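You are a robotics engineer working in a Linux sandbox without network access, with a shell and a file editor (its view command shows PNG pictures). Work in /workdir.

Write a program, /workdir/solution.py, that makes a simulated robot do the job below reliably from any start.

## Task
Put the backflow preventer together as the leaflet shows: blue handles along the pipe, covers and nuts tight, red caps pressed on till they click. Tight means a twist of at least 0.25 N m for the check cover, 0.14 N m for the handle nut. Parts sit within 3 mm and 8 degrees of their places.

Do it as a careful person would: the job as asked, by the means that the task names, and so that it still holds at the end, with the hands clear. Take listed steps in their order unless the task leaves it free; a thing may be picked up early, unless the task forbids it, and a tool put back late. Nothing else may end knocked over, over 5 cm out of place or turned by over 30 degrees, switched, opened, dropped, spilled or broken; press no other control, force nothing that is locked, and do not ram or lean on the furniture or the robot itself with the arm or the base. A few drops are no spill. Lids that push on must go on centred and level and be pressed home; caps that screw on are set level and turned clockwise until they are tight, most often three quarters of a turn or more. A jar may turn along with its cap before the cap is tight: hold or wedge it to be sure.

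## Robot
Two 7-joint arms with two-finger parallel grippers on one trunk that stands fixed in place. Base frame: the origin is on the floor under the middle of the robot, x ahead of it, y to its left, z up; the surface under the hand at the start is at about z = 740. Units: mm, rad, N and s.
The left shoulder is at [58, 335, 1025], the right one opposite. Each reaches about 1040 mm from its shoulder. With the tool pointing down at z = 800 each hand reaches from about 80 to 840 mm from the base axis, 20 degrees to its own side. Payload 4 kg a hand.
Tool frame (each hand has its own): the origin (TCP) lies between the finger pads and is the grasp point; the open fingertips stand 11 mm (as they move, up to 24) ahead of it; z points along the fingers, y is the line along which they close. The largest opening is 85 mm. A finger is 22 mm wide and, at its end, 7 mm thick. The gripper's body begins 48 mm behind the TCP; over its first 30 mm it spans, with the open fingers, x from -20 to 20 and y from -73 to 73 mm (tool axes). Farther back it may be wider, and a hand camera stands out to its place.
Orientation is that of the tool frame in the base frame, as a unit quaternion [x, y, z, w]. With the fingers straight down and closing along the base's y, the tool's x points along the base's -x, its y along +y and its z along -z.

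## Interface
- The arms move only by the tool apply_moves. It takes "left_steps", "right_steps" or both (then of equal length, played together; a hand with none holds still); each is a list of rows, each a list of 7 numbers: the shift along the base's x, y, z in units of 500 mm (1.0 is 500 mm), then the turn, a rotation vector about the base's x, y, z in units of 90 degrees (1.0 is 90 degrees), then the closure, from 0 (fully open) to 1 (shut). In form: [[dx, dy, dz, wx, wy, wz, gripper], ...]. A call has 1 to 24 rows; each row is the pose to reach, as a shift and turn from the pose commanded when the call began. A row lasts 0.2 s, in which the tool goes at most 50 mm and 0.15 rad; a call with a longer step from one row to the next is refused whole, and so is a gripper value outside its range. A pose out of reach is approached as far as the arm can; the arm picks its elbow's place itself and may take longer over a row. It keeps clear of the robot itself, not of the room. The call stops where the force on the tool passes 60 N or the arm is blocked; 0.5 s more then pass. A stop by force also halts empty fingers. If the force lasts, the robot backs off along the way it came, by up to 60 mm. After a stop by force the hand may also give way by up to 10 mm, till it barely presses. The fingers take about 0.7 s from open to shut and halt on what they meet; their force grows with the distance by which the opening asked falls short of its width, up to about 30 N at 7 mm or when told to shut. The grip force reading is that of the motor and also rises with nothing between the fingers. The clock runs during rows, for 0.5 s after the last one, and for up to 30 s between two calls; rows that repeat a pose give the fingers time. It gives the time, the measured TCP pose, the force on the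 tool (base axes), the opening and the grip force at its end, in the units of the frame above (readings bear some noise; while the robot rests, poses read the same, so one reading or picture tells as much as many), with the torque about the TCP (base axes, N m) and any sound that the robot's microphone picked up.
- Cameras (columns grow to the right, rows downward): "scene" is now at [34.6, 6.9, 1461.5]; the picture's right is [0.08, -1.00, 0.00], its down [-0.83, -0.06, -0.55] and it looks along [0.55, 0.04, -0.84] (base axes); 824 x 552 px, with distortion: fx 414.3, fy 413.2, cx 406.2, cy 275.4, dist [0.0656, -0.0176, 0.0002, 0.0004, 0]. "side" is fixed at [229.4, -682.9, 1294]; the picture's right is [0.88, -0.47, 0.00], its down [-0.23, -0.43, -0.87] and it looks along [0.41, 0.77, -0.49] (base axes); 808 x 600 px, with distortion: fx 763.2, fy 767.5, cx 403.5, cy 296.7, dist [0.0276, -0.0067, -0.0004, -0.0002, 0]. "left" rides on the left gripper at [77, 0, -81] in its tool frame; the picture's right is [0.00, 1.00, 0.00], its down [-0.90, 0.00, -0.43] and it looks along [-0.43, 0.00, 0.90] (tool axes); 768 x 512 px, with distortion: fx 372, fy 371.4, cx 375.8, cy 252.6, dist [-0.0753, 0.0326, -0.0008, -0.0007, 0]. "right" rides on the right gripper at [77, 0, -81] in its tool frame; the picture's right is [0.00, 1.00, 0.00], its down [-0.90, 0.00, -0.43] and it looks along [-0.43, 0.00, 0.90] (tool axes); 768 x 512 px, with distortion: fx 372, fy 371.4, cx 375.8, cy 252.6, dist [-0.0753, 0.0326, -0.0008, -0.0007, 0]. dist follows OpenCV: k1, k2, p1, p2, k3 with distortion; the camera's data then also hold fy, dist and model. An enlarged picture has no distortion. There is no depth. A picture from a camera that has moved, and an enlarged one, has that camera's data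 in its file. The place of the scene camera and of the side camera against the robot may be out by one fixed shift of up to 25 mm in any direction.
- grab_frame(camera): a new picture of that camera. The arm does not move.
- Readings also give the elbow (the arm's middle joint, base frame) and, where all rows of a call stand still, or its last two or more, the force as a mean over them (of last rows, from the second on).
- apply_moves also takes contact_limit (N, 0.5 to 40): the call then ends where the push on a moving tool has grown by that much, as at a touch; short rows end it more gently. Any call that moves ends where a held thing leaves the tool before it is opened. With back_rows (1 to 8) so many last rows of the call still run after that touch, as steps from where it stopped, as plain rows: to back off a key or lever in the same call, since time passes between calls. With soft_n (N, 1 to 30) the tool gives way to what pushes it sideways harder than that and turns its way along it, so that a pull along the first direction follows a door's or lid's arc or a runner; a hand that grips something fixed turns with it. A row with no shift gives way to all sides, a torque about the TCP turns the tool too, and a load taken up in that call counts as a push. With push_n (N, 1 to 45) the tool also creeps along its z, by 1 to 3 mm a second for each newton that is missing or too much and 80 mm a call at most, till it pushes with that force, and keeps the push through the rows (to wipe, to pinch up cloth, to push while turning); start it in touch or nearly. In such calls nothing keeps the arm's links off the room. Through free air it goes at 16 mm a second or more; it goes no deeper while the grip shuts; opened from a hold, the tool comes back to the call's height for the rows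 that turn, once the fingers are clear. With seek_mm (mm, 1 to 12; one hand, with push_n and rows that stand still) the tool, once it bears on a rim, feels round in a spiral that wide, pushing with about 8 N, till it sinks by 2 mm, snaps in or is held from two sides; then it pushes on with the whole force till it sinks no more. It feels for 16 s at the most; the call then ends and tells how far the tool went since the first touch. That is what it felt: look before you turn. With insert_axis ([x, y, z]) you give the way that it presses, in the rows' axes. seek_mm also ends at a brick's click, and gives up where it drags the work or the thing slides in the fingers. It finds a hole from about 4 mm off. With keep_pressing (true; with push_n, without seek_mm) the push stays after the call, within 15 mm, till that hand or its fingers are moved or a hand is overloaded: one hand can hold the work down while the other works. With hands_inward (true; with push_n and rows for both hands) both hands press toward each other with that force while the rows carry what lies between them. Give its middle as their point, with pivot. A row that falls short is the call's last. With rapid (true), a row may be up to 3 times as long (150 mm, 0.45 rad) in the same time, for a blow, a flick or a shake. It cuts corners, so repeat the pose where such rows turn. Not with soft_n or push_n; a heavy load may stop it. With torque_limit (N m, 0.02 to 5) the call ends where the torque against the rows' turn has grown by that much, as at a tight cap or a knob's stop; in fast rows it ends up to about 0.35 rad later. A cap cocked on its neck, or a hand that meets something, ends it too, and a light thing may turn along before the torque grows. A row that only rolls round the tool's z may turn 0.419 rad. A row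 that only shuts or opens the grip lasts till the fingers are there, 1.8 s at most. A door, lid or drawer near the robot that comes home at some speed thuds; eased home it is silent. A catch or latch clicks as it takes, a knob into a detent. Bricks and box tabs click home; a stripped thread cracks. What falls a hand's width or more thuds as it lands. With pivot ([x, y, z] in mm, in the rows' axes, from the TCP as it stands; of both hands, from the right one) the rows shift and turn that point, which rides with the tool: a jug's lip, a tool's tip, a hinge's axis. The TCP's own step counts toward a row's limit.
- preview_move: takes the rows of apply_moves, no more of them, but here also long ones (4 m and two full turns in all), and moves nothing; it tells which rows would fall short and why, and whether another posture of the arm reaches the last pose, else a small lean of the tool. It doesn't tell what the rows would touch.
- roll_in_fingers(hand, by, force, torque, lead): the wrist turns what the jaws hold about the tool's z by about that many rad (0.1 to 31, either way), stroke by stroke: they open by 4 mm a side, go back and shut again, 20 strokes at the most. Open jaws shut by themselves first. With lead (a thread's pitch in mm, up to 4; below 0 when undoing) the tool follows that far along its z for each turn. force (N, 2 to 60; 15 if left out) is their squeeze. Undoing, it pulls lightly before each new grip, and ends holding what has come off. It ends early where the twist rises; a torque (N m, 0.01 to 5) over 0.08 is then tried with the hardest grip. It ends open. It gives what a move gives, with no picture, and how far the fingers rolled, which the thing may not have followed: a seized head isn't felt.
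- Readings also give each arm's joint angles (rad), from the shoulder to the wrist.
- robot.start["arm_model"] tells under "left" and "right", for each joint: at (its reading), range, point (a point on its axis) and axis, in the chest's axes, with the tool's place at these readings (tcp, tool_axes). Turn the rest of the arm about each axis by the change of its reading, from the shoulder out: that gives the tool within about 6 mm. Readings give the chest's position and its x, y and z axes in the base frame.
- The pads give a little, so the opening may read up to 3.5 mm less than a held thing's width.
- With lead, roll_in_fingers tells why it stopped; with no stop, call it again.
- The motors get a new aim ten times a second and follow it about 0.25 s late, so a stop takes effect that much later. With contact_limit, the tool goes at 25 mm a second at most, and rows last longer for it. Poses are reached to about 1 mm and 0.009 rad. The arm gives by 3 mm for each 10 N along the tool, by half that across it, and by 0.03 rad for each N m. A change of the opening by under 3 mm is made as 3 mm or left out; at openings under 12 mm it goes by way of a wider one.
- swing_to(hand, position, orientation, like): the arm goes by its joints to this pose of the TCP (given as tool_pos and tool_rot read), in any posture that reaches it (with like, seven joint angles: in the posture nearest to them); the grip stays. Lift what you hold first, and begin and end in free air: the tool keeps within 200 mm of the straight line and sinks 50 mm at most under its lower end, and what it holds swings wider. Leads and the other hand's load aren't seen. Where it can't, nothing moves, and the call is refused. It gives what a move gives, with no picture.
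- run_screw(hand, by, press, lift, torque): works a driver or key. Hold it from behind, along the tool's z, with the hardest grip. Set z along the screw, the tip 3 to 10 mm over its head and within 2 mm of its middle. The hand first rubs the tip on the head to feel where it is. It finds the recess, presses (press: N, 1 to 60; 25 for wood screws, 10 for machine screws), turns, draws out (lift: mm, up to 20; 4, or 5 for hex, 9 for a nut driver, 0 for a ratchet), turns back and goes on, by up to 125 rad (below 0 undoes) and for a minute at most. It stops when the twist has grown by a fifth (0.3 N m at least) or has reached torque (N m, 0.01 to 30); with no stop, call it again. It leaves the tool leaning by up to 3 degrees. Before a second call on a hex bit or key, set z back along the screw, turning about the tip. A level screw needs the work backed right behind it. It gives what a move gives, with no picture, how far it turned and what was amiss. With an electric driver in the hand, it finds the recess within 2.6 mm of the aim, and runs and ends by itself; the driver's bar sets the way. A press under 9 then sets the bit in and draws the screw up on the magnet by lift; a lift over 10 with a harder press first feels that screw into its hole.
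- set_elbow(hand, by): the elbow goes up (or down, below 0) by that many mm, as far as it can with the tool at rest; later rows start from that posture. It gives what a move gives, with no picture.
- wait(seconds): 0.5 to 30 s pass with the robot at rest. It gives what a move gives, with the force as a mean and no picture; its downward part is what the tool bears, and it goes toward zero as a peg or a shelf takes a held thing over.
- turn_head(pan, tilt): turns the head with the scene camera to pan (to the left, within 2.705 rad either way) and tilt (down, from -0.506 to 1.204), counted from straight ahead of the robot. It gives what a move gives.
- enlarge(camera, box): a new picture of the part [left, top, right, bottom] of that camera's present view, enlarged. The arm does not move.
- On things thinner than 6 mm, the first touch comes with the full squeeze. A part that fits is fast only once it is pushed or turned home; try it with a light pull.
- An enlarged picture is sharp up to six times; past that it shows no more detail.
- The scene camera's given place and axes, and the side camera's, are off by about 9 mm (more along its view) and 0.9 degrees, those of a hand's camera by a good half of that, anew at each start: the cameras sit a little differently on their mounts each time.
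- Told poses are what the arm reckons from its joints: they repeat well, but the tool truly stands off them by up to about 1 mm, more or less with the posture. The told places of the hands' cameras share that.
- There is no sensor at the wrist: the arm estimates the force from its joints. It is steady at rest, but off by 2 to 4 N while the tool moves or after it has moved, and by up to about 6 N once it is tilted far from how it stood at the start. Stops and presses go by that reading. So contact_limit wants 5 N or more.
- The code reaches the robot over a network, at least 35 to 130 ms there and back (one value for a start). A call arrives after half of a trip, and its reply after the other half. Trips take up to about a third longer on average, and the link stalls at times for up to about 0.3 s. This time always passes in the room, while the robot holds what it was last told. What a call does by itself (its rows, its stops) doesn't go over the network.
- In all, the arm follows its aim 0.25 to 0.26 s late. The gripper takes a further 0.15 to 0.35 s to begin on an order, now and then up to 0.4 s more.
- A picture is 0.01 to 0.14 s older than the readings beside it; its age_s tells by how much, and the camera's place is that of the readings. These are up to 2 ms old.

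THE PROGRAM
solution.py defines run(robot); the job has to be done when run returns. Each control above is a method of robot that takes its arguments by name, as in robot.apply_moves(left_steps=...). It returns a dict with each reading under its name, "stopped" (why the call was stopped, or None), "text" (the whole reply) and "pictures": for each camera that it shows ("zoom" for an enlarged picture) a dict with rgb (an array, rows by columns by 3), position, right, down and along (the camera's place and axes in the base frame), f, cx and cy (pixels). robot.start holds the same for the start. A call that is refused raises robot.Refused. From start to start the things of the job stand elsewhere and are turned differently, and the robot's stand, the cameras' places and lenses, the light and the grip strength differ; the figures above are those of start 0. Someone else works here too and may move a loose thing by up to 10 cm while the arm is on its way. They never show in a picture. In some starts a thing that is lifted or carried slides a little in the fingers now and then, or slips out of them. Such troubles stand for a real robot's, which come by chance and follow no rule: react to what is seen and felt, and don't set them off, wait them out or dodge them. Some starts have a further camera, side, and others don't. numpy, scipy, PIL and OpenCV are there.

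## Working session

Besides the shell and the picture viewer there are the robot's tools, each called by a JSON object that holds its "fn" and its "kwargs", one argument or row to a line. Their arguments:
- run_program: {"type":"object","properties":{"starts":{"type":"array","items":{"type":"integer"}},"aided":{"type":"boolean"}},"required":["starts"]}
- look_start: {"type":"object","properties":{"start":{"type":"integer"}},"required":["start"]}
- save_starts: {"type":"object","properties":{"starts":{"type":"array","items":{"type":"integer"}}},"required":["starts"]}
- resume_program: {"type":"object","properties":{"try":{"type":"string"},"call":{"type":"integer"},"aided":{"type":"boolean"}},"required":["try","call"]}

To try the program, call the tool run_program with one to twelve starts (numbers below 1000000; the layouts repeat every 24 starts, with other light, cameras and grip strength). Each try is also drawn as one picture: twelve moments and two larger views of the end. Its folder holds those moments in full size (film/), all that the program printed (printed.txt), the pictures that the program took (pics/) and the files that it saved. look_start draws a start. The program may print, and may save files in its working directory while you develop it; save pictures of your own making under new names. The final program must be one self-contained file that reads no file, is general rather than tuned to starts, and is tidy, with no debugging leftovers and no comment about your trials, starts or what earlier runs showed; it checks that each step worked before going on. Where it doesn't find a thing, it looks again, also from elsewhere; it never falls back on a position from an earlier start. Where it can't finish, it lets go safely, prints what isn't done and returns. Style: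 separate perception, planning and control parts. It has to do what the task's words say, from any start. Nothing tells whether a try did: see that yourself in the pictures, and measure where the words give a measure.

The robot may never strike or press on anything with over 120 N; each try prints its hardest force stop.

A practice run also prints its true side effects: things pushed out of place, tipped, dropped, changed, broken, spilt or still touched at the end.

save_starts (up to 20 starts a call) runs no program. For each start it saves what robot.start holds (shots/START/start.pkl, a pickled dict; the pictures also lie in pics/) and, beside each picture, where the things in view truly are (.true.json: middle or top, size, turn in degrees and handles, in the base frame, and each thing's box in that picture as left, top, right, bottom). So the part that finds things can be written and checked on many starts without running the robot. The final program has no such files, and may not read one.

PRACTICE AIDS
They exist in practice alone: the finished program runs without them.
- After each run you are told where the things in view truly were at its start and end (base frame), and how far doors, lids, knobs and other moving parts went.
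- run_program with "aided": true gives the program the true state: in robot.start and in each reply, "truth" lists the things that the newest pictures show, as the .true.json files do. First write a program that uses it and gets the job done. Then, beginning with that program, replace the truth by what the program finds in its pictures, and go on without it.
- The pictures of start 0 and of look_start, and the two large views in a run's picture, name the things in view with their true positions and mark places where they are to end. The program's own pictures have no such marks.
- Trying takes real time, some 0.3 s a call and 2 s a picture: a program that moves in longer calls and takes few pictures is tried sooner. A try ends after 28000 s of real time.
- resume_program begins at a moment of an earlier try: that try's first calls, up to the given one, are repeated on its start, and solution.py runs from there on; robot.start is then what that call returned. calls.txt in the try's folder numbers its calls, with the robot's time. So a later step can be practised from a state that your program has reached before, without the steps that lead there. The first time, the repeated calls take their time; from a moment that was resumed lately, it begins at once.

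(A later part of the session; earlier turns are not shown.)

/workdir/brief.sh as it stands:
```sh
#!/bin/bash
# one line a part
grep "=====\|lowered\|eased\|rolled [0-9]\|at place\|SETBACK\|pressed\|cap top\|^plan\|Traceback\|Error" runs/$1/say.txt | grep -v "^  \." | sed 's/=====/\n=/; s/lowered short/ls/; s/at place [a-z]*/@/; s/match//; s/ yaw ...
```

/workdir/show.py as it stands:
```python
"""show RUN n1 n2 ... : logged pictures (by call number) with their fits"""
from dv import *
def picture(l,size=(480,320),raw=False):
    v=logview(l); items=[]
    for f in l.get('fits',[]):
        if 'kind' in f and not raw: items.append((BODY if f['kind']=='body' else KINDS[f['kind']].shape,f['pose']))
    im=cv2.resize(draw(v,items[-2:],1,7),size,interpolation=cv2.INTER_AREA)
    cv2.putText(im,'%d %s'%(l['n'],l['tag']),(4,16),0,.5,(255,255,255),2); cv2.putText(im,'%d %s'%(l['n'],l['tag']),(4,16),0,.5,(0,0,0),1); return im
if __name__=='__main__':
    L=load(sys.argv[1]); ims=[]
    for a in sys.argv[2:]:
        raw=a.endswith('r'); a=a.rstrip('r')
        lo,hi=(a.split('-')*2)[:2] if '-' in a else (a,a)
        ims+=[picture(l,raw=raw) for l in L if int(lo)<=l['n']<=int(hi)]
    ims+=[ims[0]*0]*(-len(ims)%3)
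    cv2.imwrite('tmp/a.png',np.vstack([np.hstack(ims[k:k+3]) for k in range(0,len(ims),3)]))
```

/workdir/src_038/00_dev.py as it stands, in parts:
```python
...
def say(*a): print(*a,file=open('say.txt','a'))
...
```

```bash
cd /workdir; ./brief.sh 039_start156 330; echo; ./brief.sh 039_start153 420 | head -22
```

```text
cap right (-86, -40) [ 656. -197. 750.] 156.2 real 197  ls 6.88 [0.44 0.14] eased short 0.58  @ [0.29 0.12 1.29] tilt 0.4 0.78 HOME cap top 73.12 ['heard: snap']  @ [ 0.07 -0.23 0.73] tilt 0.1 0.78 HOME 
cap left (86, -40) [677. 206. 757.] 224.7 real 258  ls 0.62 [ 0.05 -0.6 ]  @ [-0.09 -0.56 1.63] tilt 0.4 0.65 HOME cap top 72.64 ['heard: snap']  @ [ 0.04 -0.07 0.88] tilt 0.2 0.81 HOME 
cap right (0, -40) [ 751. -271. 754.] 277.2 real 302  ls 0.84 [ 0.77 -0.29]  @ [0.03 0.05 1.7 ] tilt 0.2 0.75 HOME cap top 74.04 [] cap top 72.94 ['heard: snap']  @ [-0.09 0.13 0.79] tilt 0.3 0.78 HOME 
seat left (-42, 0) [376. 340. 756.] 331.6 real 353 plan (0, 27, 5) w 36 cost 1.6 lean 0 -> (-42, 0) cost 1.0 drop 0.8 lean 0 ls -0.03 [ 0.73 -0.3 ]  @ [ 0.46 -0.22 0.57] tilt 0.1 0.82 HOME 
seat right (42, 0) [ 531. -202. 762.] 372.0 real 388 plan (0, 27, 5) w 36 cost 1.6 lean 0 -> (42, 0) cost 1.0 drop 0.8 lean 0 ls 0.22 [0.75 0.34]  @ [0.35 0.47 0.47] tilt 0.3 0.79 HOME 
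poppet left (-42, 0) [509. 215. 770.] 412.7 real 423  ls 0.61 [ 0.62 -0.45]  @ [ 0.83 -0.47 0.47] tilt 0.3 0.68 HOME 
poppet right (42, 0) [ 540. -313. 766.] 455.4 real 462  ls 0.53 [0.49 0.44]  @ [0.41 0.62 0.76] tilt 0.2 0.66 HOME 
spring left (-42, 0) [488. 445. 755.] 498.3 real 502  ls 1.33 [0.18 0.59]  @ [ 0.08 0.5 -0.9 ] tilt 0.4 0.61 HOME 
spring right (42, 0) [ 514. -398. 761.] 542.2 real 547  ls 0.81 [0.92 0.41]  @ [0.29 0.31 0.25] tilt 1.8 0.71 HOME 
gasket right (42, 0) [ 605. -235. 754.] 589.9 real 595 plan (0,) w 8.8 cost -11.8 lean 36 -> (42, 0) cost 8.6 drop 0.6 lean 36 SETBACK gasket Setback the gasket has swung round in the fingers  @ [ 0.51 0.55 -1.55] tilt 1.3 0.00 no  @ [-2.66 1.29 -4.71] tilt 0.3 0.00 no 
gasket left (-42, 0) [523. 80. 749.] 682.5 real 692 plan (3.141592653589793,) w 8.8 cost -16.1 lean 24 -> (-42, 0) cost 21.7 drop 18.1 lean 0 SETBACK gasket Setback the gasket has swung round in the fingers 
gasket left (42, 0) [380. 120. 743.] 733.8 real 740 plan (0,) w 8.8 cost -20.0 lean 0 -> (42, 0) cost 21.8 drop 18.1 lean 0 ls -0.48 [-0.95 -0.1 ]  @ [-0.2 -0.44 0.52] tilt 0.6 0.69 HOME  @ [-0.44 -0.21 0.5 ] tilt 0.3 0.76 HOME  @ [-0.49 -0.23 0.57] tilt 0.0 0.76 HOME 
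gasket left (-42, 0) [616. 231. 760.] 773.4 real 779 plan (3.141592653589793,) w 8.8 cost -11.8 lean 36 -> (-42, 0) cost 8.1 drop 0.0 lean 36 ls -0.01 [ 0.16 -0.34]  @ [-0.65 -0.01 0.12] tilt 0.2 0.59 HOME  @ [-0.95 0.32 0.02] tilt 0.2 0.74 HOME  @ [-1.11 0.36 0.09] tilt 0.0 0.75 HOME 
cover right (42, 0) [ 603. -306. 758.] 817.4 real 835  ls 0.22 [ 0.59 -0.4 ] r 7.5 h 77.5 tips 106.23 r 7.5 h 75.7 tips 102.73 r 3.8 h 74.8 tips 101.23  @ [ 0.4 -0.14 -0.25] tilt 0.3 0.75 HOME 
cover left (-42, 0) [616. 306. 767.] 972.5 real 1110  ls 0.48 [-0.06 0.22] r 7.5 h 77.5 tips 106.29 r 7.5 h 75.7 tips 103.59 r 3.3 h 74.9 tips 100.69  @ [-0.51 0.28 -0.02] tilt 0.3 0.72 HOME 
handle left (128, 0) [669. 445. 750.] 1116.6 real 1395 plan (0, 7, 5) w 17.6 cost 2.9 lean 13 -> (128, 0) cost 0.4 drop 0.0 lean 0 ls 1.23 [ 0.73 -0.44]  @ [ 0.84 -0.34 1.29] tilt 1.7 0.75 HOME 
handle right (-128, 0) [ 704. -319. 750.] 1156.8 real 1441  ls 0.44 [-0.06 0.08]  @ [0.2 0.13 0.9 ] tilt 1.5 0.77 HOME 
nut left (128, 0) [681. 382. 762.] 1196.5 real 1482  ls 0.45 [-0.2 0.21] r 7.5 h 84.8 tips 85.99 r 7.5 h 83.3 tips 80.69 r 7.5 h 81.8 tips 80.19 r 7.5 h 80.3 tips 80.39 r 7.5 h 78.8 tips 80.19 r 0.2 h 78.4 tips 80.59  @ [-0.11 -0.1 0.49] tilt 0.5 0.85 HOME 
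nut right (-128, 0) [ 680. -377. 759.] 1438.3 real 2046  ls 1.05 [ 0.5 -0.05] r 7.5 h 84.8 tips 86.94 r 7.5 h 83.3 tips 82.14 r 7.5 h 81.8 tips 81.24 r 7.5 h 80.3 tips 81.34 r 6.0 h 79.1 tips 81.64  @ [-0.06 0.08 0.77] tilt 0.7 0.80 HOME 



cap left (-86, -40) [780. 254. 756.] 172.4 real 208 plan (10, 11, 7) w 16.8 cost 0.9 lean 10 -> (-86, -40) cost 0.6 drop 0.0 lean 10 ls -0.12 [-0.36 0.3 ]  @ [-0.31 0.42 1.8 ] tilt 0.2 0.76 HOME cap top 71.87 [] cap top 70.87 ['heard: snap']  @ [-0.16 0.01 0.88] tilt 0.2 0.69 HOME 
cap right (86, -40) [ 794. -380. 758.] 242.3 real 267 plan (10, 11, 7) w 16.8 cost 0.8 lean 10 -> (86, -40) cost 0.6 drop 0.0 lean 10 ls 6.60 [-0.17 -0.2 ] eased short -0.09  @ [-0.1 -0.3 1.69] tilt 0.2 0.81 HOME cap top 71.01 ['heard: snap']  @ [-0.1 -0.12 0.73] tilt 0.3 0.83 HOME 
cap right (0, -40) [ 790. -177. 758.] 303.9 real 321 plan (10, 11, 7) w 16.8 cost 0.8 lean 10 -> (0, -40) cost 0.7 drop 0.0 lean 10 ls 0.50 [0.11 0.16]  @ [-0.09 -0.14 2.02] tilt 0.2 0.82 HOME cap top 70.82 ['heard: snap']  @ [0.06 0.24 0.74] tilt 0.1 0.82 HOME 
seat left (42, 0) [541. 362. 761.] 356.6 real 370 plan (-10, 27, 2) w 36 cost 5.4 lean 14 -> (42, 0) cost 0.7 drop 0.0 lean 10 ls 0.59 [-0.34 0.67]  @ [-0.29 0.42 0.59] tilt 0.0 0.69 HOME 
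seat right (-42, 0) [ 597. -164. 764.] 409.2 real 413 plan (0, 27, 5) w 36 cost 1.6 lean 0 -> (-42, 0) cost 1.0 drop 0.8 lean 0 ls -0.12 [-0.1 0.07]  @ [-0.18 -0.01 0.31] tilt 0.1 0.81 HOME 
poppet left (-42, 0) [568. 256. 767.] 451.7 real 452  ls -0.07 [-0.98 0.35]  @ [-1.05 0.18 1.02] tilt 0.4 0.66 HOME 
poppet right (42, 0) [ 596. -270. 763.] 493.6 real 489  ls 0.46 [-0. -0.44]  @ [-0.33 -0.23 0.57] tilt 0.3 0.74 HOME 
spring left (-42, 0) [450. 336. 757.] 537.1 real 531  ls 1.39 [-0.57 -0.2 ]  @ [-0.08 -0.55 0.43] tilt 1.7 0.66 HOME 
spring right (42, 0) [ 461. -305. 754.] 580.5 real 574  ls 0.35 [-0.26 0.19]  @ [-0.29 0.08 0.75] tilt 2.4 0.75 HOME 
gasket left (-42, 0) [673. 280. 761.] 624.5 real 616 plan (3.141592653589793,) w 8.8 cost -11.9 lean 36 -> (-42, 0) cost 8.1 drop 0.0 lean 36 SETBACK gasket Missing stopped in row 4 (left hand): the held thing left the tool; the commanded pose is now the measured one SETBACK gasket Missing the body was not found SETBACK gasket Missing the body was not found SETBACK gasket Missing the body was not found SETBACK gasket
```

View /workdir/runs/039_start156/film.png

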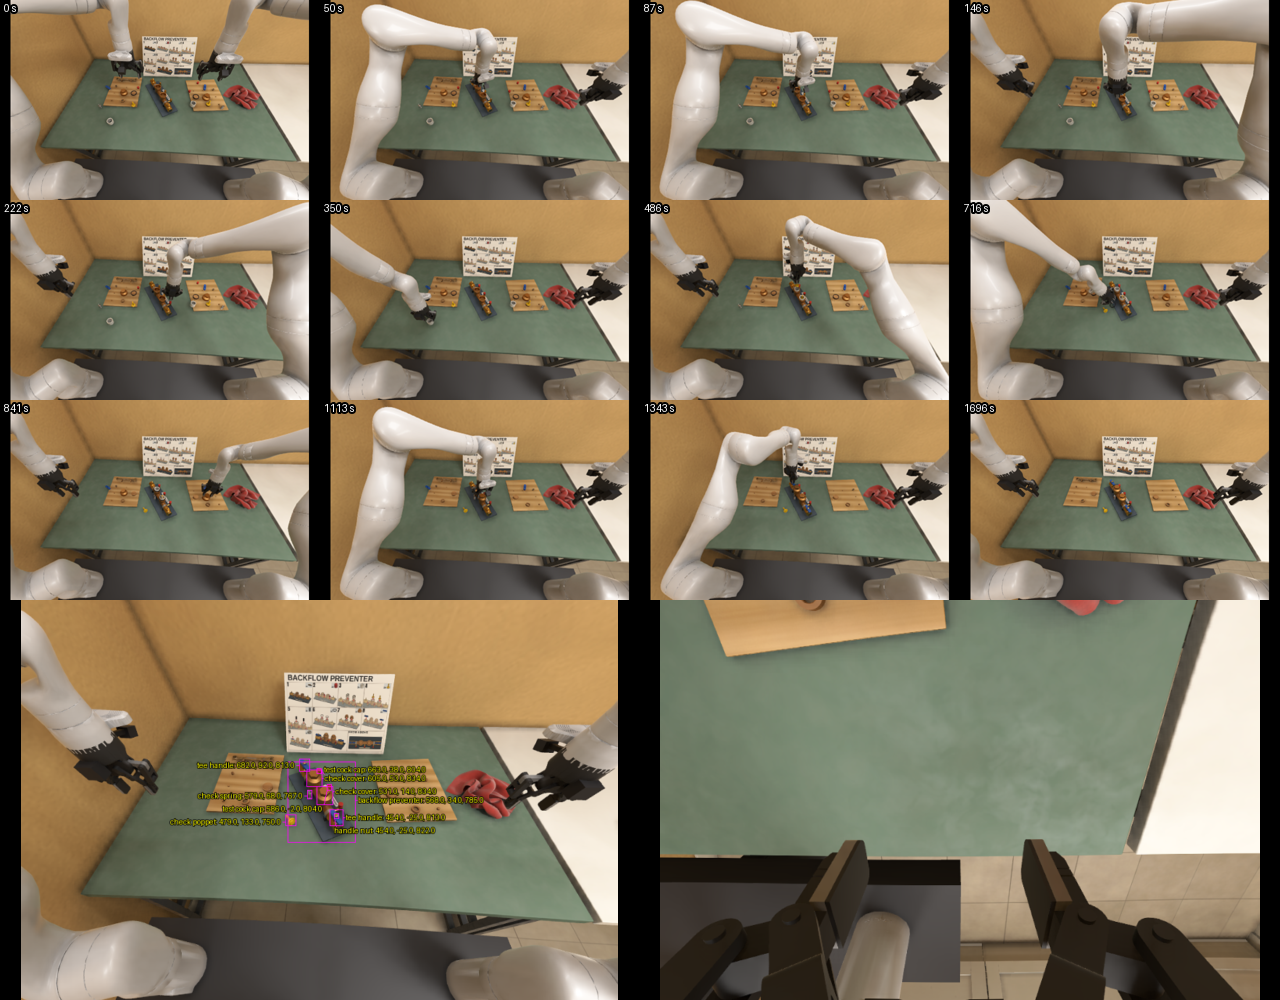

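```bash
cd /workdir; awk '/===== gasket/{f=1} /===== cover/{f=0} f' runs/039_start156/say.txt | cut -c1-260 | head -48; echo; awk '/===== gasket/{f=1} f' runs/039_start153/say.txt | cut -c1-330 | head -32
```

```text
===== gasket right (42, 0) [ 605. -235.  754.] 589.9 real 595
  .348 593.0  right_s=12 [592.5, -235.7, 851.4] F[0.3, 1.0, 0.2] T-0.24 o40.4/0.0 e1324 q[-0.5, 0.4, 1.0, -0.5]
  .350 598.2  right_s=23 [598.7, -229.3, 851.4] F[1.8, 0.4, -0.8] T0.16 o40.4/0.0 e1298 q[-0.9, 1.0, 1.1, 1.4]
inspect gasket [ 604.66 -236.25  759.82] moved [-0.84 -0.99  6.02] foot 757.9 tilt 0.0 match 0.61 out 0.72
plan (0,) w 8.8 cost -11.8 lean 36 -> (42, 0) cost 8.6 drop 0.6 lean 36
  .352 603.7  right_s=21 [584.0, -200.4, 790.5] F[1.0, 0.6, -0.8] T0.02 o15.1/0.0 e1282 q[-0.3, 1.1, 1.1, -0.8]
last look match 0.67 all 0.63 [ 0.05 -0.21  0.1 ]
  .354 605.0  right_s=3 [582.6, -199.6, 793.3] F[1.9, 0.6, -1.3] T-0.11 o15.1/0.0 e1284 q[-0.3, 1.1, 1.1, -0.8]
  .355 606.8  contact=6.0 right_s=6 [589.2, -209.3, 779.2] F[2.6, 1.5, -1.5] T0.03 o15.1/0.0 e1276 q[-0.3, 1.1, 1.0, -0.8]
  .356 609.1  contact=5 right_s=10 [589.0, -209.0, 776.0] F[2.3, 0.0, -0.5] T0.1 o15.1/0.0 e1274 q[-0.3, 1.1, 1.0, -0.8] stopped in row 9 (right hand): TOUCH
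  .357 610.5  right_s=2 [589.9, -209.4, 778.6] F[-1.0, -0.7, 4.7] T0.04 o7.9/33.0 e1275 q[-0.3, 1.1, 1.0, -0.8]
  .358 613.0  contact=15 right_s=10 [589.2, -209.6, 801.5] F[1.4, 1.1, -1.6] T-0.12 o7.9/32.5 e1289 q[-0.3, 1.1, 1.0, -0.8]
load gasket shift [-0.24  1.59  0.21] turn [ 0.4 -3.8 -1.8] match 0.50
  .360 616.7  right_s=15 [573.3, 53.8, 875.9] F[1.0, -0.8, 0.4] T0.15 o7.9/32.6 e1328 q[-0.5, 1.3, 0.8, -0.4]
body [0.51 0.82 0.52] [0.23 0.14 0.16] z 738.77 seen 0.56 match 0.62
  .362 617.9  right_s=3 [572.9, 55.2, 874.7] F[-0.7, 0.1, 4.0] T0.07 o4.3/27.0 e1325 q[-0.5, 1.4, 0.8, -0.4]
  .363 619.1  right_s=3 [572.8, 56.0, 873.5] F[-1.8, -0.2, 5.4] T-0.04 o4.8/26.9 e1325 q[-0.5, 1.3, 0.8, -0.3]
load gasket shift [-1.08  0.27 -0.58] turn [ 2.3 -0.9 -0.2] match 0.15
SETBACK gasket Setback the gasket has swung round in the fingers
  .365 621.2  right_s=10 [480.3, 66.7, 864.8] F[0.6, -0.3, 2.4] T0.15 o1.9/0.1 e1327 q[-0.9, 1.1, 0.4, 0.2] stopped in row 7 (right hand): the held thing left the tool; the commanded pose is now the measured one
  .366 622.5  right_s=3 [480.3, 66.7, 960.4] F[2.1, 1.0, 2.1] T-0.11 o1.9/0.0 e1350 q[-1.1, 0.9, 0.7, 0.4]
  .367 625.4 swing hand=right positio=[400.0, -450.0, 1000.0] like=[-0.38, 0.57, -1.09, 1.41, 0.5, 1.46, 0.0] orienta=[1.0, -0.0, 0.0, 0.0] [399.6, -450.6, 1000.3] F[0.7, -0.1, 0.5] T-0.04 o1.9/0.0 e1434 q[-0.7, 0.2, 1.2, 0.2]
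  .368 628.1  left_st=11 [439.8, 169.2, 1009.4] F[-0.9, 1.0, -1.1] T0.05 o0.0/32.2 e1433 q[-0.4, 0.2, 1.1, -0.6]
  .370 630.1  left_st=7 [580.0, 169.9, 1009.7] F[1.8, 2.2, -1.7] T-0.03 o0.0/31.9 e1415 q[-0.3, 0.3, 0.9, -0.6]
  .372 632.2  left_st=7 [720.2, 170.1, 1009.9] F[0.5, 2.0, -1.9] T-0.02 o0.0/32.1 e1369 q[-0.3, 0.4, 0.9, -0.5]
  .374 634.8  left_st=10 [719.4, 440.0, 1010.2] F[1.7, 1.8, -1.9] T0.03 o0.0/32.8 e1370 q[-0.4, 0.2, 0.8, 0.0]
  .376 636.8  left_st=7 [579.9, 440.1, 1010.2] F[0.1, 2.2, 1.3] T0.0 o0.0/31.8 e1416 q[-0.5, 0.1, 0.8, 0.1]
  .378 638.8  left_st=7 [440.1, 440.1, 1009.9] F[0.5, 1.4, -1.2] T0.04 o0.0/31.5 e1436 q[-0.5, 0.1, 1.1, 0.2]
  .380 640.3  left_st=4 [400.3, 470.2, 999.8] F[-0.2, 1.5, 0.4] T0.09 o0.0/31.9 e1435 q[-0.5, 0.1, 1.2, 0.3]
  .381 643.4  right_s=13 [440.8, -89.5, 1009.7] F[0.5, 1.5, 1.8] T-0.01 o0.0/32.7 e1411 q[-0.8, 0.4, 1.2, -0.9]
  .383 645.4  right_s=7 [580.4, -89.1, 1009.2] F[2.3, 0.9, 1.8] T0.01 o0.0/32.4 e1388 q[-0.7, 0.6, 1.0, -0.9]
  .384 646.6  right_s=3 [579.6, -90.6, 1010.8] F[1.4, 0.8, 0.4] T0.05 o0.0/32.0 e1390 q[-0.6, 0.6, 1.1, -0.9]
  .386 648.6  right_s=7 [719.7, -90.5, 1010.5] F[1.9, 1.8, 1.4] T-0.06 o0.0/32.1 e1339 q[-0.6, 0.7, 1.0, -0.8]
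  .388 651.4  right_s=11 [720.2, -370.3, 1010.6] F[2.8, 1.0, 0.7] T-0.07 o0.0/32.2 e1360 q[-0.7, 0.6, 0.8, -0.3]
  .390 653.4  right_s=7 [579.6, -369.8, 1009.7] F[-0.4, -0.1, 0.9] T-0.07 o0.0/32.3 e1409 q[-0.8, 0.4, 0.9, -0.3]
  .392 655.4  right_s=7 [439.5, -369.9, 1010.4] F[2.2, 0.7, 0.7] T-0.13 o0.0/31.9 e1431 q[-0.9, 0.2, 1.1, -0.1]
survey body [570.3   34.08 739.96] 26.79894190342259 0.5912516487633801
stock cover[616. 306. 767.] t0 r0.66; cover[ 603. -306.  758.] t0 r0.38; handle[669. 445. 750.] t12 r0.87; handle[ 704. -319.  750.] t0 r0.58; gasket[523.  80. 749.] t25 r0.44; gasket[616. 231. 760.] t0 r0.30; nut[681. 382. 762.] t28 r0.49; nut[ 680. -377.  75
slide [0. 0. 0.]
  .394 668.1  right_s=16 [597.8, 44.7, 925.7] F[1.8, 1.5, 0.8] T0.13 o0.0/32.5 e1235 q[-0.8, 0.7, 1.6, -0.2]
  .396 673.3  right_s=23 [607.0, 44.1, 926.1] F[0.1, -1.0, 0.9] T-0.07 o0.0/31.9 e1293 q[-0.5, 0.2, 1.2, -2.4]
inspect gasket [604.87  53.22 819.1 ] moved [-2.96  0.24 -8.9 ] foot 817.1 tilt 0.0 match 0.00 out 0.00
  .398 678.9  right_s=23 [603.0, 53.5, 926.2] F[0.7, 1.6, -0.3] T0.03 o0.0/32.3 e1251 q[-0.8, 0.8, 1.4, -0.0]
  .399 682.5  right_s=15 [601.2, 58.7, 926.9] F[-0.5, 0.8, 0.2] T0.12 o0.0/31.9 e1225 q[-0.9, 1.0, 1.6, 1.4]
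inspect gasket [604.88  52.94 820.28] moved [-2.95 -0.04 -7.71] foot 818.2 tilt 0.3 match 0.00 out 0.00
  at place gasket [ 0.51  0.55 -1.55] tilt 1.3 yaw 1 match 0.00 no
  at place gasket [-2.66  1.29 -4.71] tilt 0.3 yaw -27 match 0.00 no
===== gasket left (-42, 0) [523.  80. 749.] 682.5 real 692

===== gasket left (-42, 0) [673. 280. 761.] 624.5 real 616
  .352 629.2  right_s=19 [400.1, -450.4, 1000.0] F[-1.1, 1.4, 0.6] T0.15 o60.5/0.1 e1439 q[-0.1, 0.0, 1.1, 0.3]
  .353 632.4  left_st=13 [660.6, 284.6, 857.9] F[-0.7, -0.3, -1.4] T0.11 o40.3/0.2 e1299 q[0.2, -0.1, 1.1, 0.4]
  .355 637.7  left_st=23 [668.2, 288.1, 858.8] F[0.7, -0.7, -0.2] T-0.04 o40.3/0.1 e1297 q[0.6, -0.7, 1.1, -1.6]
inspect gasket [674.56 279.46 762.49] moved [ 1.73 -0.81  1.78] foot 760.5 tilt 0.0 match 0.65 out 0.71
plan (3.141592653589793,) w 8.8 cost -11.9 lean 36 -> (-42, 0) cost 8.1 drop 0.0 lean 36
  .357 643.8  left_st=23 [647.0, 252.7, 817.1] F[-0.5, -1.5, 0.3] T0.06 o15.2/0.1 e1300 q[0.5, 0.3, 0.5, -0.1]
  .358 645.6  left_st=6 [645.0, 249.4, 793.2] F[0.9, -4.0, -0.2] T0.37 o15.2/0.0 e1278 q[0.5, 0.4, 0.4, -0.0]
last look match 0.55 all 0.62 [-0.15 -0.26 -0.2 ]
  .360 646.9  left_st=3 [645.0, 249.3, 795.7] F[0.5, -1.6, -1.4] T0.05 o15.2/0.1 e1279 q[0.5, 0.4, 0.5, -0.0]
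  .361 648.7  contact=6.0 left_st=6 [652.6, 256.9, 781.2] F[0.8, -2.7, -0.1] T0.23 o15.2/0.3 e1267 q[0.5, 0.4, 0.4, -0.0]
  .362 651.4  contact=5 left_st=10 [652.8, 256.3, 775.9] F[-0.7, -1.4, 2.8] T0.1 o15.2/0.1 e1263 q[0.5, 0.4, 0.4, -0.0]
  .363 652.8  left_st=2 [654.4, 257.1, 778.7] F[3.3, -0.3, 4.0] T0.11 o7.8/39.2 e1263 q[0.6, 0.4, 0.4, -0.0]
  .364 655.4  contact=15 left_st=10 [652.3, 256.0, 799.8] F[-2.2, -0.5, -6.5] T0.13 o7.8/39.3 e1280 q[0.5, 0.4, 0.5, 0.0]
load gasket shift [ 0.93  1.31 -1.15] turn [-2.5  1.8 -0.9] match 0.25 shift [ 0.72  1.96 -0.44] turn [-5.3  3.2 -0.7] match 0.31
  .366 658.5  left_st=12 [572.2, 72.7, 887.4] F[0.6, 5.5, 24.2] T0.2 o4.3/34.2 e1316 q[0.7, 0.6, 0.5, -0.2]
  .367 660.2  left_st=4 [571.7, 71.1, 886.8] F[-2.1, -0.8, 2.8] T0.04 o1.9/0.0 e1316 q[0.7, 0.6, 0.5, -0.2] stopped in row 4 (left hand): the held thing left the tool; the commanded pose is now the measured one
SETBACK gasket Missing stopped in row 4 (left hand): the held thing left the tool; the commanded pose is now the measured one
  .368 662.3  left_st=2 [572.9, 71.6, 890.2] F[-0.9, -1.4, 1.1] T0.29 o9.6/0.1 e1319 q[0.7, 0.6, 0.5, -0.2] heard: thud, thud, thud
  .369 664.1  left_st=6 [551.9, 62.7, 904.1] F[1.5, 0.0, -1.6] T0.03 o9.6/0.0 e1332 q[0.7, 0.6, 0.5, -0.2]
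  .370 665.3  left_st=3 [551.8, 63.3, 907.0] F[0.9, -0.3, -1.1] T0.06 o9.6/0.0 e1332 q[0.7, 0.6, 0.5, -0.2]
  .371 668.7  left_st=14 [440.0, 170.0, 1010.5] F[1.2, 0.0, 0.3] T-0.01 o0.0/35.3 e1432 q[0.6, -0.1, 1.1, -0.3]
  .373 670.8  left_st=7 [579.8, 169.9, 1009.9] F[-0.7, -0.4, 0.2] T0.07 o0.0/35.4 e1410 q[0.6, -0.2, 0.9, -0.1]
  .375 673.0  left_st=7 [719.9, 170.1, 1009.6] F[-1.5, 0.5, -0.3] T-0.12 o0.0/35.3 e1361 q[0.6, -0.3, 0.8, -0.1]
  .377 675.7  left_st=10 [719.1, 440.2, 1009.7] F[0.4, 0.0, 0.7] T-0.05 o0.0/35.5 e1375 q[0.4, -0.5, 0.8, 0.5]
  .379 677.9  left_st=7 [580.3, 439.5, 1010.1] F[0.1, -1.5, 1.6] T0.08 o0.0/35.5 e1420 q[0.5, -0.4, 0.9, 0.5]
  .381 680.0  left_st=7 [440.0, 440.4, 1009.8] F[0.4, -0.9, -0.4] T-0.03 o0.0/34.8 e1436 q[0.5, -0.1, 1.1, 0.4]
  .383 681.5  left_st=4 [399.8, 470.0, 1000.1] F[1.4, -1.1, -0.3] T0.01 o0.0/35.3 e1436 q[0.6, -0.1, 1.2, 0.5]
  .384 684.8  right_s=13 [439.8, -89.8, 1010.4] F[-0.9, 0.8, 0.1] T0.07 o0.0/35.1 e1421 q[-0.4, 0.2, 1.2, -0.7]
  .386 686.9  right_s=7 [580.1, -90.1, 1009.9] F[-3.5, 0.8, 0.1] T0.05 o0.0/35.5 e1401 q[-0.3, 0.4, 1.0, -0.7]
  .388 689.0  right_s=7 [720.1, -90.3, 1009.8] F[-2.3, -0.2, 1.6] T0.2 o0.0/35.1 e1352 q[-0.2, 0.5, 0.9, -0.7]
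  .390 692.0  right_s=11 [720.0, -370.3, 1009.7] F[1.9, 1.5, 0.7] T-0.04 o0.0/35.3 e1378 q[-0.4, 0.3, 0.8, -0.1]
```

```bash
cd /workdir; rm -f tmp/a.png; python3 show.py 039_start153 358r 364 366-367r; cp tmp/a.png tmp/b.png; python3 show.py 039_start156 358 360-363r; python3 -c "
import cv2,numpy as np
cv2.imwrite('tmp/a.png',np.vstack([cv2.imread('tmp/b.png'),cv2.imread('tmp/a.png')]))"; awk '/===== gasket/{f=1} f' runs/039_start153/say.txt | grep -n "survey body" | head -5; ls runs/039_start153/pics | head -5; ls runs/039_start153/film
```

```text
35:survey body [551.9   85.41 740.01] 172.4893490552685 0.3153695000156697
51:survey body [552.03  85.33 740.01] 172.4189793451751 0.37717758925383166
67:survey body [551.53  84.96 740.  ] 171.713899011393 0.22111583667069895
83:survey body [552.16  85.76 740.03] 172.6310906946763 0.30764764190545346
99:survey body [552.2   85.3  740.01] 172.4546102256639 0.3846160825931706
000_left.json
000_left.png
000_right.json
000_right.png
000_scene.json
00_0s.png
01_52s.png
02_141s.png
03_246s.png
04_395s.png
05_607s.png
06_926s.png
07_1140s.png
08_1404s.png
09_1729s.png
10_2361s.png
11_2746s.pngTraceback (most recent call last):
  File "/workdir/show.py", line 15, in <module>
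    ims+=[ims[0]*0]*(-len(ims)%3)
          ~~~^^^
IndexError: list index out of range
cp: cannot stat 'tmp/a.png': No such file or directory
```

View /workdir/tmp/a.png

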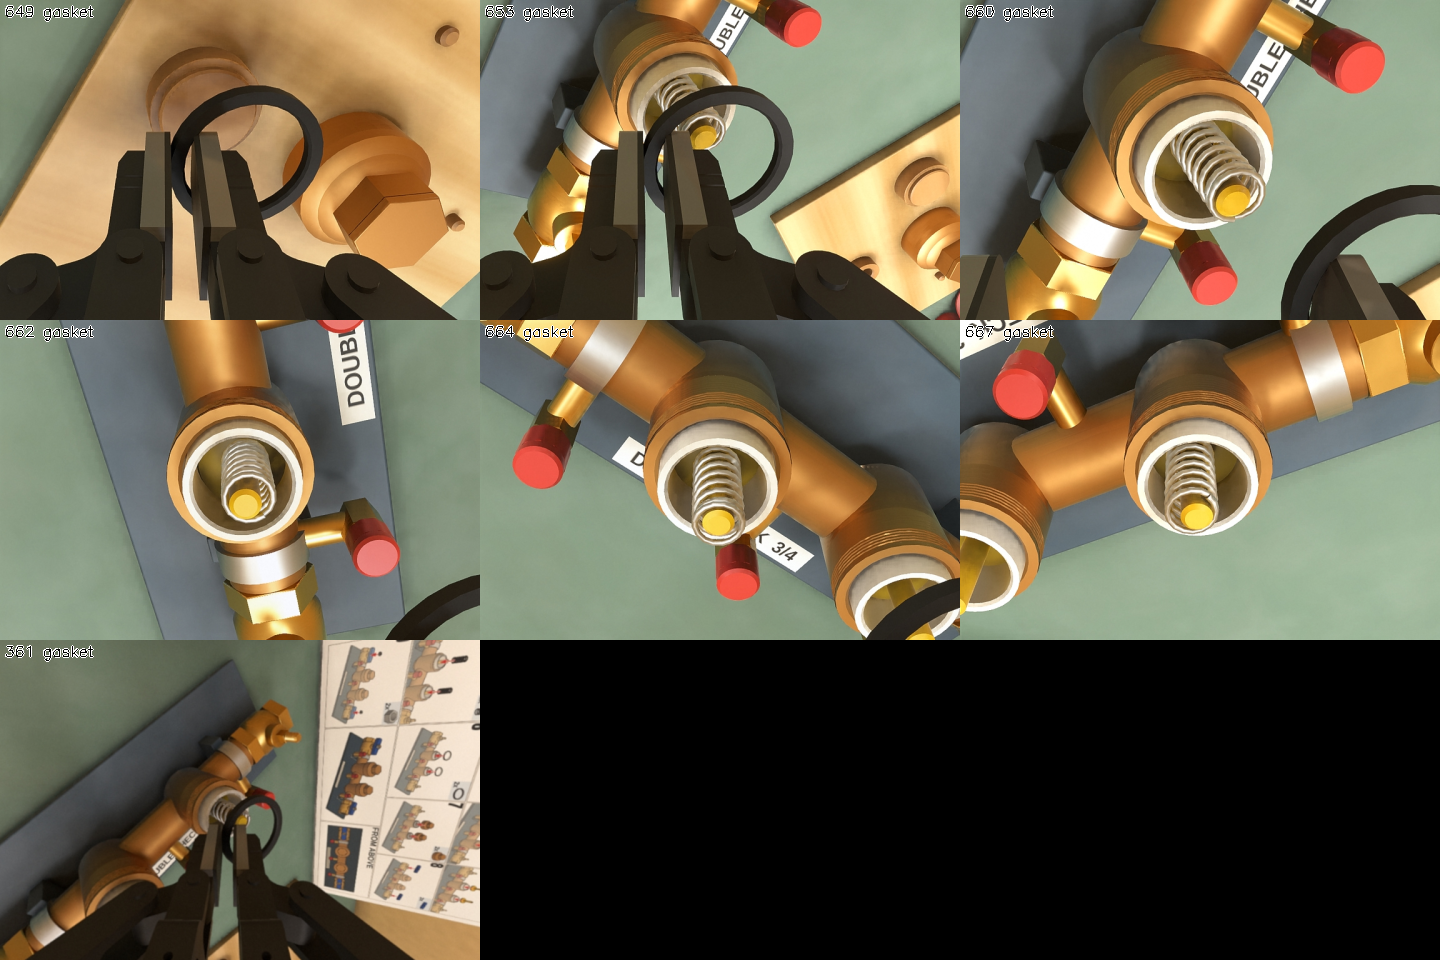

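```bash
cd /workdir; rm -f tmp/a.png tmp/b.png; python3 show.py 039_start153 359r 365 365r; cp tmp/a.png tmp/b.png; python3 show.py 039_start156 359 364r 395r; python3 -c "
import cv2,numpy as np
cv2.imwrite('tmp/a.png',np.vstack([cv2.imread('tmp/b.png'),cv2.imread('tmp/a.png')]))"
```

```text
(no output)
```

View /workdir/tmp/a.png

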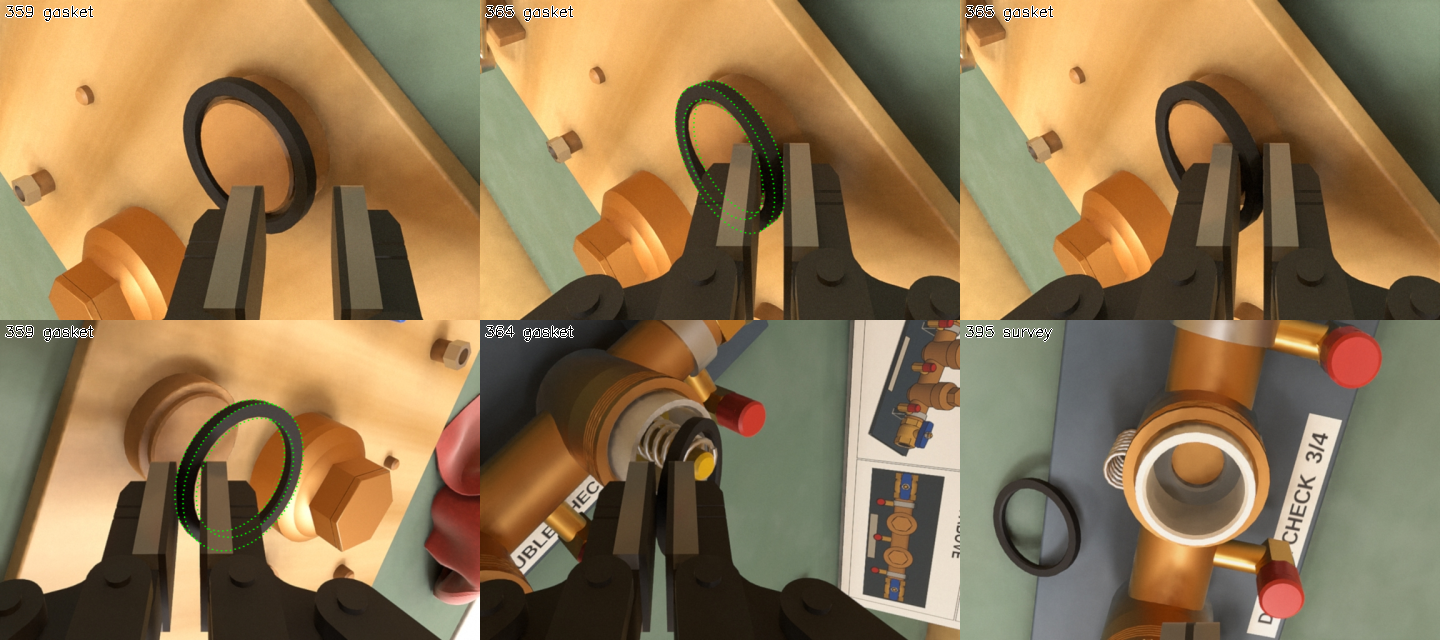

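```bash
cd /workdir; cat > t_gs.py <<'EOF'
import glob,re,sys
for f in sorted(glob.glob('runs/0*/say.txt')):
    r=f.split('/')[1]
    if int(r[:3])<int(sys.argv[1]): continue
    txt=open(f).read().split('=====')
    for b in txt:
        if not b.startswith(' gasket'): continue
        m=re.search(r'plan .*? w (\S+) cost \S+ lean (\d+)',b)
        if not m: continue
        out=[]; last=None; t0=None
        for l in b.split('\n'):
            k=re.match(r'  \.\d+ (\S+) .* o([\d.]+)/([\d.]+)',l)
            if k:
                last=(float(k[1]),k[2],k[3])
                if t0 is None and float(k[3])>8 and float(k[2])>1: t0=last[0]; out.append('F%s'%k[3])
            if l.startswith('load gasket'):
                t=re.findall(r'turn \[\s*(\S+)\s+(\S+)\s+(\S+?)\s*\] match (\S+)',l)[0]
                out.append('%.0fs o%s x%s m%s'%(last[0]-t0,last[1],t[0],t[3]))
            if l.startswith('SETBACK'): out.append(l[15:70]); break
            if l.startswith('pressed'): out.append('P')
            if l.startswith('cling') and float(l.split()[2])*float(l.split()[4])>0.2: out.append('CLING')
            if 'HOME' in l: out.append('HOME'); break
        print(r[:3],r[9:],'w',m[1],'l',m[2],' | '.join(out))
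EOF
python3 t_gs.py 23
```

```text
023 25 w 8.8 l 36 F17.4 | 2s o5.5 x9.55 m0.29 | 7s o5.5 x0.79 m0.59 | 8s o5.5 x-0.17 m0.60 | HOME
023 25 w 8.8 l 36 F27.0 | 3s o7.5 x2.46 m0.46 | 7s o7.5 x-0. m0.39 | HOME
023 26 w 8.8 l 36 F24.9 | 3s o7.6 x-1.37 m0.43 | 8s o7.6 x-0.57 m0.47 | HOME
023 26 w 8.8 l 36 F24.5 | 2s o7.6 x-1.95 m0.49 | 7s o7.6 x-0.25 m0.53 | HOME
023 29 w 8.8 l 36 F32.8 | 3s o8.1 x2.58 m0.52 | 7s o8.1 x0.31 m0.52 | HOME
023 29 w 8.8 l 36 F36.3 | 3s o7.5 x1.76 m0.48 | 7s o7.5 x0.01 m0.45 | HOME
024 33 w 8.8 l 36 F22.1 | 3s o7.6 x-1.9 m0.49 | 8s o7.6 x-2.3 m0.53 | HOME
024 33 w 8.8 l 36 F37.4 | 3s o7.9 x-2.2 m0.51 | 7s o7.9 x-2.1 m0.52 | HOME
024 39 w 8.8 l 36 F19.2 | 3s o7.6 x-1.4 m0.40 | 8s o7.6 x-1.9 m0.49 | HOME
024 39 w 8.8 l 36 F31.2 | 3s o7.9 x-1.4 m0.49 | 8s o7.9 x-2. m0.56 | HOME
024 42 w 8.8 l 36 F17.5 | Missing the gasket is not in the hand
024 46 w 8.8 l 36 F35.4 | 2s o7.6 x-1.6 m0.52 | 8s o7.6 x-1.9 m0.56 | 13s o5.2 x-0.8 m0.19 | 19s o4.8 x3.2 m0.28 | 21s o4.8 x1.1 m0.48 | 22s o4.8 x1.1 m0.60 | HOME
024 46 w 8.8 l 36 F36.4 | 2s o8.0 x2.1 m0.53 | 7s o8.0 x2.4 m0.60 | HOME
026 48 w 8.8 l 36 F21.7 | 3s o7.6 x-2. m0.43 | 7s o7.6 x-2.8 m0.53 | HOME
026 48 w 8.8 l 36 F22.6 | 3s o7.6 x1.6 m0.54 | 8s o7.6 x1.9 m0.55 | HOME
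026 52 w 45.2 l 22 F33.8 | Missing the gasket has slipped from the hand
026 52 w 8.8 l 36 F24.9 | 3s o7.1 x2. m0.53 | 7s o7.1 x1.9 m0.49 | HOME
026 55 w 8.8 l 36 F17.7 | 2s o8.1 x-1.5 m0.53 | 8s o8.1 x-1.8 m0.62 | HOME
026 55 w 8.8 l 36 F25.2 | 3s o8.1 x0. m0.51 | 7s o8.1 x-0.2 m0.55 | HOME
026 56 w 8.8 l 36 F19.7 | 2s o7.7 x2.2 m0.58 | 7s o7.7 x2.4 m0.57 | HOME
026 56 w 8.8 l 36 F19.0 | 3s o8.0 x-2.2 m0.47 | 7s o8.0 x-2.5 m0.49 | HOME
026 62 w 45.2 l 23 F35.4 | Missing the gasket has slipped from the hand
026 62 w 8.8 l 36 F24.7 | 3s o7.9 x-2.1 m0.50 | 7s o7.9 x-2.4 m0.54 | HOME
026 64 w 8.8 l 36 F20.3 | 2s o8.0 x-1.9 m0.48 | 8s o8.0 x-2.3 m0.54 | HOME
026 64 w 8.8 l 36 F23.0 | 3s o7.7 x-2.3 m0.49 | 7s o7.7 x-2.5 m0.56 | HOME
026 66 w 8.8 l 36 F28.7 | 3s o7.6 x-2. m0.43 | Missing stopped in row 4 (left hand): the held thing le
026 66 w 8.8 l 36 F27.3 | 3s o8.1 x2. m0.50 | 20s o8.1 x3.3 m0.50 | HOME
026 67 w 8.8 l 36 F31.2 | 3s o7.7 x-1.3 m0.45 | 8s o7.7 x-2.1 m0.54 | HOME
026 67 w 8.8 l 36 F32.1 | 3s o7.7 x2. m0.53 | 7s o7.7 x1.9 m0.51 | HOME
027 66 w 45.2 l 23 F33.2 | Missing the gasket is not in the hand
027 66 w 45.2 l 15 F32.7 | Missing stopped in row 17 (left hand): the held thing l
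027 66 w 45.2 l 11 F10.4
027 66 w 8.8 l 36 F27.3 | 2s o5.6 x1.2 m0.16 | 8s o5.6 x0.8 m0.18 | 14s o5.9 x-2.4 m0.28 | 15s o5.9 x-1.7 m0.25 | HOME
027 66 w 8.8 l 30 F28.3 | 2s o7.3 x-1.2 m0.25 | 8s o7.3 x-2. m0.21 | 13s o7.3 x-1.5 m0.24 | 18s o3.9 x-0.7 m0.12 | 23s o3.9 x-0. m0.18 | 25s o3.9 x-0.9 m0.17 | 29s o3.9 x0.1 m0.16 | 31s o3.9 x1.2 m0.17 | Setback the gasket does not go in
027 66 w 45.2 l 8 F32.8 | Missing the gasket is not in the hand
027 66 w 45.2 l 21 F32.7 | Missing the gasket is not in the hand
027 66 w 8.8 l 33 Setback the fingers did not close on the gasket as plan
027 66 w 45.2 l 12 F33.1 | Missing the gasket is not in the hand
027 66 w 45.2 l 10 F32.8 | Missing the gasket is not in the hand
027 66 w 45.2 l 40 F33.1 | Missing the gasket is not in the hand
027 66 w 45.2 l 16 F32.8 | Missing the gasket is not in the hand
027 66 w 45.2 l 0 F10.6
027 66 w 8.8 l 30 F29.0 | 3s o7.6 x-2.5 m0.49 | 7s o7.6 x-2.6 m0.41 | 14s o7.6 x-2.4 m0.41 | 19s o7.6 x-2.4 m0.45 | 25s o7.6 x-2.7 m0.42 | 27s o7.6 x-2.4 m0.43 | 33s o7.6 x-2.6 m0.42 | 34s o7.6 x-2.4 m0.42 | Setback the gasket does not go in
028 66 w 45.2 l 23 F33.0 | Missing the gasket is not in the hand
028 66 w 45.2 l 3 F32.6
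028 66 w 8.8 l 0 F28.2 | 3s o7.3 x-0.7 m0.53 | 7s o7.3 x-0.7 m0.53 | HOME
028 66 w 8.8 l 36 F27.6 | 3s o8.1 x2. m0.51 | Setback TEST lay down
028 66 w 8.8 l 0 F28.0 | 2s o7.6 x-0.7 m0.51 | 7s o7.6 x-0.6 m0.47 | P | P | HOME
029 66 w 8.8 l 5 F27.3 | 2s o8.1 x-1.6 m0.51 | 6s o8.1 x-1.5 m0.54 | HOME
029 66 w 8.8 l 43 Setback the fingers did not close on the gasket as plan
029 66 w 45.2 l 0 F33.1 | Missing the gasket is not in the hand
029 66 w 8.8 l 36 F27.4 | 2s o8.1 x1.9 m0.50 | 7s o8.1 x2.1 m0.49 | HOME
030 66 w 8.8 l 5 F27.7 | 3s o7.6 x0.6 m0.48 | 6s o7.6 x0.5 m0.51 | HOME
030 66 w 8.8 l 36 F27.2 | 2s o8.1 x1.8 m0.50 | 8s o8.1 x2.2 m0.48 | Missing stopped in row 3 (right hand): the held thing l
031 70 w 8.8 l 36 F31.7 | Missing the gasket is not in the hand
031 70 w 8.8 l 9 F32.4 | 3s o7.5 x0.5 m0.39 | 8s o7.5 x-0.3 m0.54 | Missing the gasket is not seen at its place
031 70 w 8.8 l 36 F33.2 | 3s o7.5 x-2.4 m0.50 | 8s o7.5 x-2.6 m0.57 | HOME
031 73 w 8.8 l 36 F22.2 | 3s o7.9 x-1.6 m0.48 | 7s o7.9 x-1.9 m0.50 | HOME
031 73 w 8.8 l 36 F36.6 | 3s o7.9 x1.8 m0.51 | Missing stopped in row 4 (right hand): the held thing l
031 73 w 8.8 l 5 F37.7 | 3s o7.6 x2.9 m0.54 | 8s o7.6 x-0.4 m0.57 | Missing the gasket is not seen at its place
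031 73 w 8.8 l 0 F37.9 | 2s o7.6 x0.4 m0.61 | 7s o7.6 x0.4 m0.63 | P | P | HOME
031 76 w 8.8 l 36 F13.2 | 3s o7.7 x-1.3 m0.44 | 7s o7.7 x-1.8 m0.49 | HOME
031 76 w 8.8 l 36 F21.4 | 3s o7.7 x-1.9 m0.52 | 8s o7.7 x-2. m0.51 | HOME
031 79 w 8.8 l 36 F39.9 | 3s o7.8 x2.2 m0.52 | 20s o7.8 x3.1 m0.51 | HOME
031 79 w 8.8 l 36 F39.0 | 3s o8.1 x-2.1 m0.48 | 7s o8.1 x-2.5 m0.54 | HOME
031 83 w 8.8 l 36 F33.3 | Missing the gasket is not in the hand
031 83 w 8.8 l 4 F34.1 | 3s o8.1 x2.6 m0.43 | 7s o8.1 x2.7 m0.52 | P | P | HOME
031 83 w 8.8 l 36 F33.5 | 3s o8.1 x-1.9 m0.44 | 7s o8.1 x-2.2 m0.45 | HOME
031 86 w 8.8 l 36 F31.3 | 3s o7.7 x1.8 m0.53 | 8s o7.7 x2.2 m0.56 | HOME
031 86 w 8.8 l 36 F9.8 | 3s o7.9 x2.2 m0.51 | 8s o7.9 x2.3 m0.52 | HOME
031 88 w 8.8 l 36 F35.2 | 3s o8.1 x1.6 m0.53 | 8s o8.1 x1.9 m0.55 | HOME
031 88 w 8.8 l 36 F32.5 | 2s o8.1 x-1.6 m0.49 | 8s o8.1 x-2.1 m0.55 | HOME
031 90 w 8.8 l 36 F34.2 | 3s o8.0 x2.4 m0.57 | 7s o8.0 x2.8 m0.55 | HOME
031 90 w 8.8 l 36 F30.5 | 3s o4.5 x-1.2 m0.15 | Setback the gasket has swung round in the fingers
031 90 w 8.8 l 18 F35.3 | 3s o8.0 x-3.8 m0.53 | 7s o8.0 x-3.8 m0.50 | HOME
038 122 w 8.8 l 36 F13.2 | 2s o8.1 x1.2 m0.50 | Missing the gasket is not in the hand
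038 122 w 8.8 l 0 F24.1 | 2s o7.5 x0.9 m0.42 | 7s o7.5 x-0. m0.54 | HOME
038 122 w 8.8 l 36 F24.0 | 3s o7.5 x2. m0.49 | 7s o7.5 x2.2 m0.53 | HOME
038 126 w 8.8 l 36 F34.3 | 2s o7.2 x2.7 m0.45 | 12s o7.2 x2.8 m0.56 | CLING | HOME
038 126 w 8.8 l 36 F22.3 | 2s o7.9 x1.5 m0.53 | 7s o7.9 x1.6 m0.49 | HOME
038 137 w 8.8 l 36 F29.5 | 3s o8.1 x-1.9 m0.42 | Missing the gasket is not in the hand
038 137 w 8.8 l 0 F27.3 | 2s o7.5 x-0.8 m0.53 | 7s o7.5 x-0.9 m0.52 | HOME
038 137 w 8.8 l 36 F26.7 | 3s o8.1 x-2. m0.48 | 7s o8.1 x-1.8 m0.43 | HOME
038 141 w 8.8 l 36 F30.6 | 3s o8.1 x1.6 m0.52 | Missing the gasket is not in the hand
038 141 w 8.8 l 0 F33.7 | 2s o7.3 x0.3 m0.53 | 6s o7.3 x-0.1 m0.50 | HOME
038 141 w 8.8 l 36 F32.1 | 3s o8.1 x-1.9 m0.48 | 8s o8.1 x-2.1 m0.50 | HOME
039 144 w 8.8 l 36 F24.0 | 3s o8.0 x-0.6 m0.45 | 7s o8.0 x-1.1 m0.49 | HOME
039 144 w 8.8 l 36 F14.2 | 3s o8.0 x1.4 m0.52 | 8s o8.0 x2. m0.48 | HOME
039 147 w 8.8 l 36 F29.3 | 2s o7.7 x-1.4 m0.40 | 14s o7.7 x-2.8 m0.43 | HOME
039 147 w 8.8 l 36 F27.5 | 3s o7.9 x1.5 m0.48 | 7s o7.9 x1.6 m0.50 | HOME
039 149 w 8.8 l 36 F23.4 | 2s o8.1 x2.1 m0.53 | 7s o8.1 x2. m0.48 | HOME
039 149 w 8.8 l 36 F22.6 | 2s o8.1 x0.4 m0.52 | 7s o8.1 x0.3 m0.45 | HOME
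039 152 w 8.8 l 36 F24.5 | 2s o8.2 x2.1 m0.56 | 8s o8.2 x2.1 m0.57 | HOME
039 152 w 8.8 l 36 F23.3 | 3s o7.4 x-2.4 m0.47 | Missing stopped in row 4 (right hand): the held thing l
039 152 w 8.8 l 24 F25.1 | 3s o7.0 x0.1 m0.39 | 7s o7.0 x-3. m0.39 | HOME
039 153 w 8.8 l 36 F39.2 | 3s o7.8 x-2.5 m0.25 | Missing stopped in row 4 (left hand): the held thing le
039 156 w 8.8 l 36 F33.0 | 2s o7.9 x0.4 m0.50 | 9s o4.8 x2.3 m0.15 | Setback the gasket has swung round in the fingers
039 156 w 8.8 l 24 F34.6 | 3s o7.6 x-8.2 m0.26 | Setback the gasket has swung round in the fingers
039 156 w 8.8 l 0 F34.7 | 2s o7.2 x-0.5 m0.56 | 7s o7.2 x-0.5 m0.58 | HOME
039 156 w 8.8 l 36 F34.2 | 3s o7.9 x-2.4 m0.46 | 7s o7.9 x-2.7 m0.47 | HOME
039 163 w 8.8 l 36 F19.2 | 3s o8.1 x-0.5 m0.42 | 8s o8.1 x-0.9 m0.46 | HOME
039 163 w 8.8 l 36 F19.1 | 2s o7.6 x1.6 m0.52 | 7s o7.6 x1.6 m0.49 | HOME
039 164 w 8.8 l 36 F27.2 | Missing the gasket is not in the hand
039 164 w 8.8 l 6 F27.7 | 2s o8.0 x-3.7 m0.44 | 7s o8.0 x-4. m0.53 | HOME
039 164 w 45.2 l 0 F32.7
039 164 w 8.8 l 0 F28.6 | 2s o7.6 x-0.6 m0.54 | 8s o7.6 x-0.8 m0.53 | P | P | HOME
```

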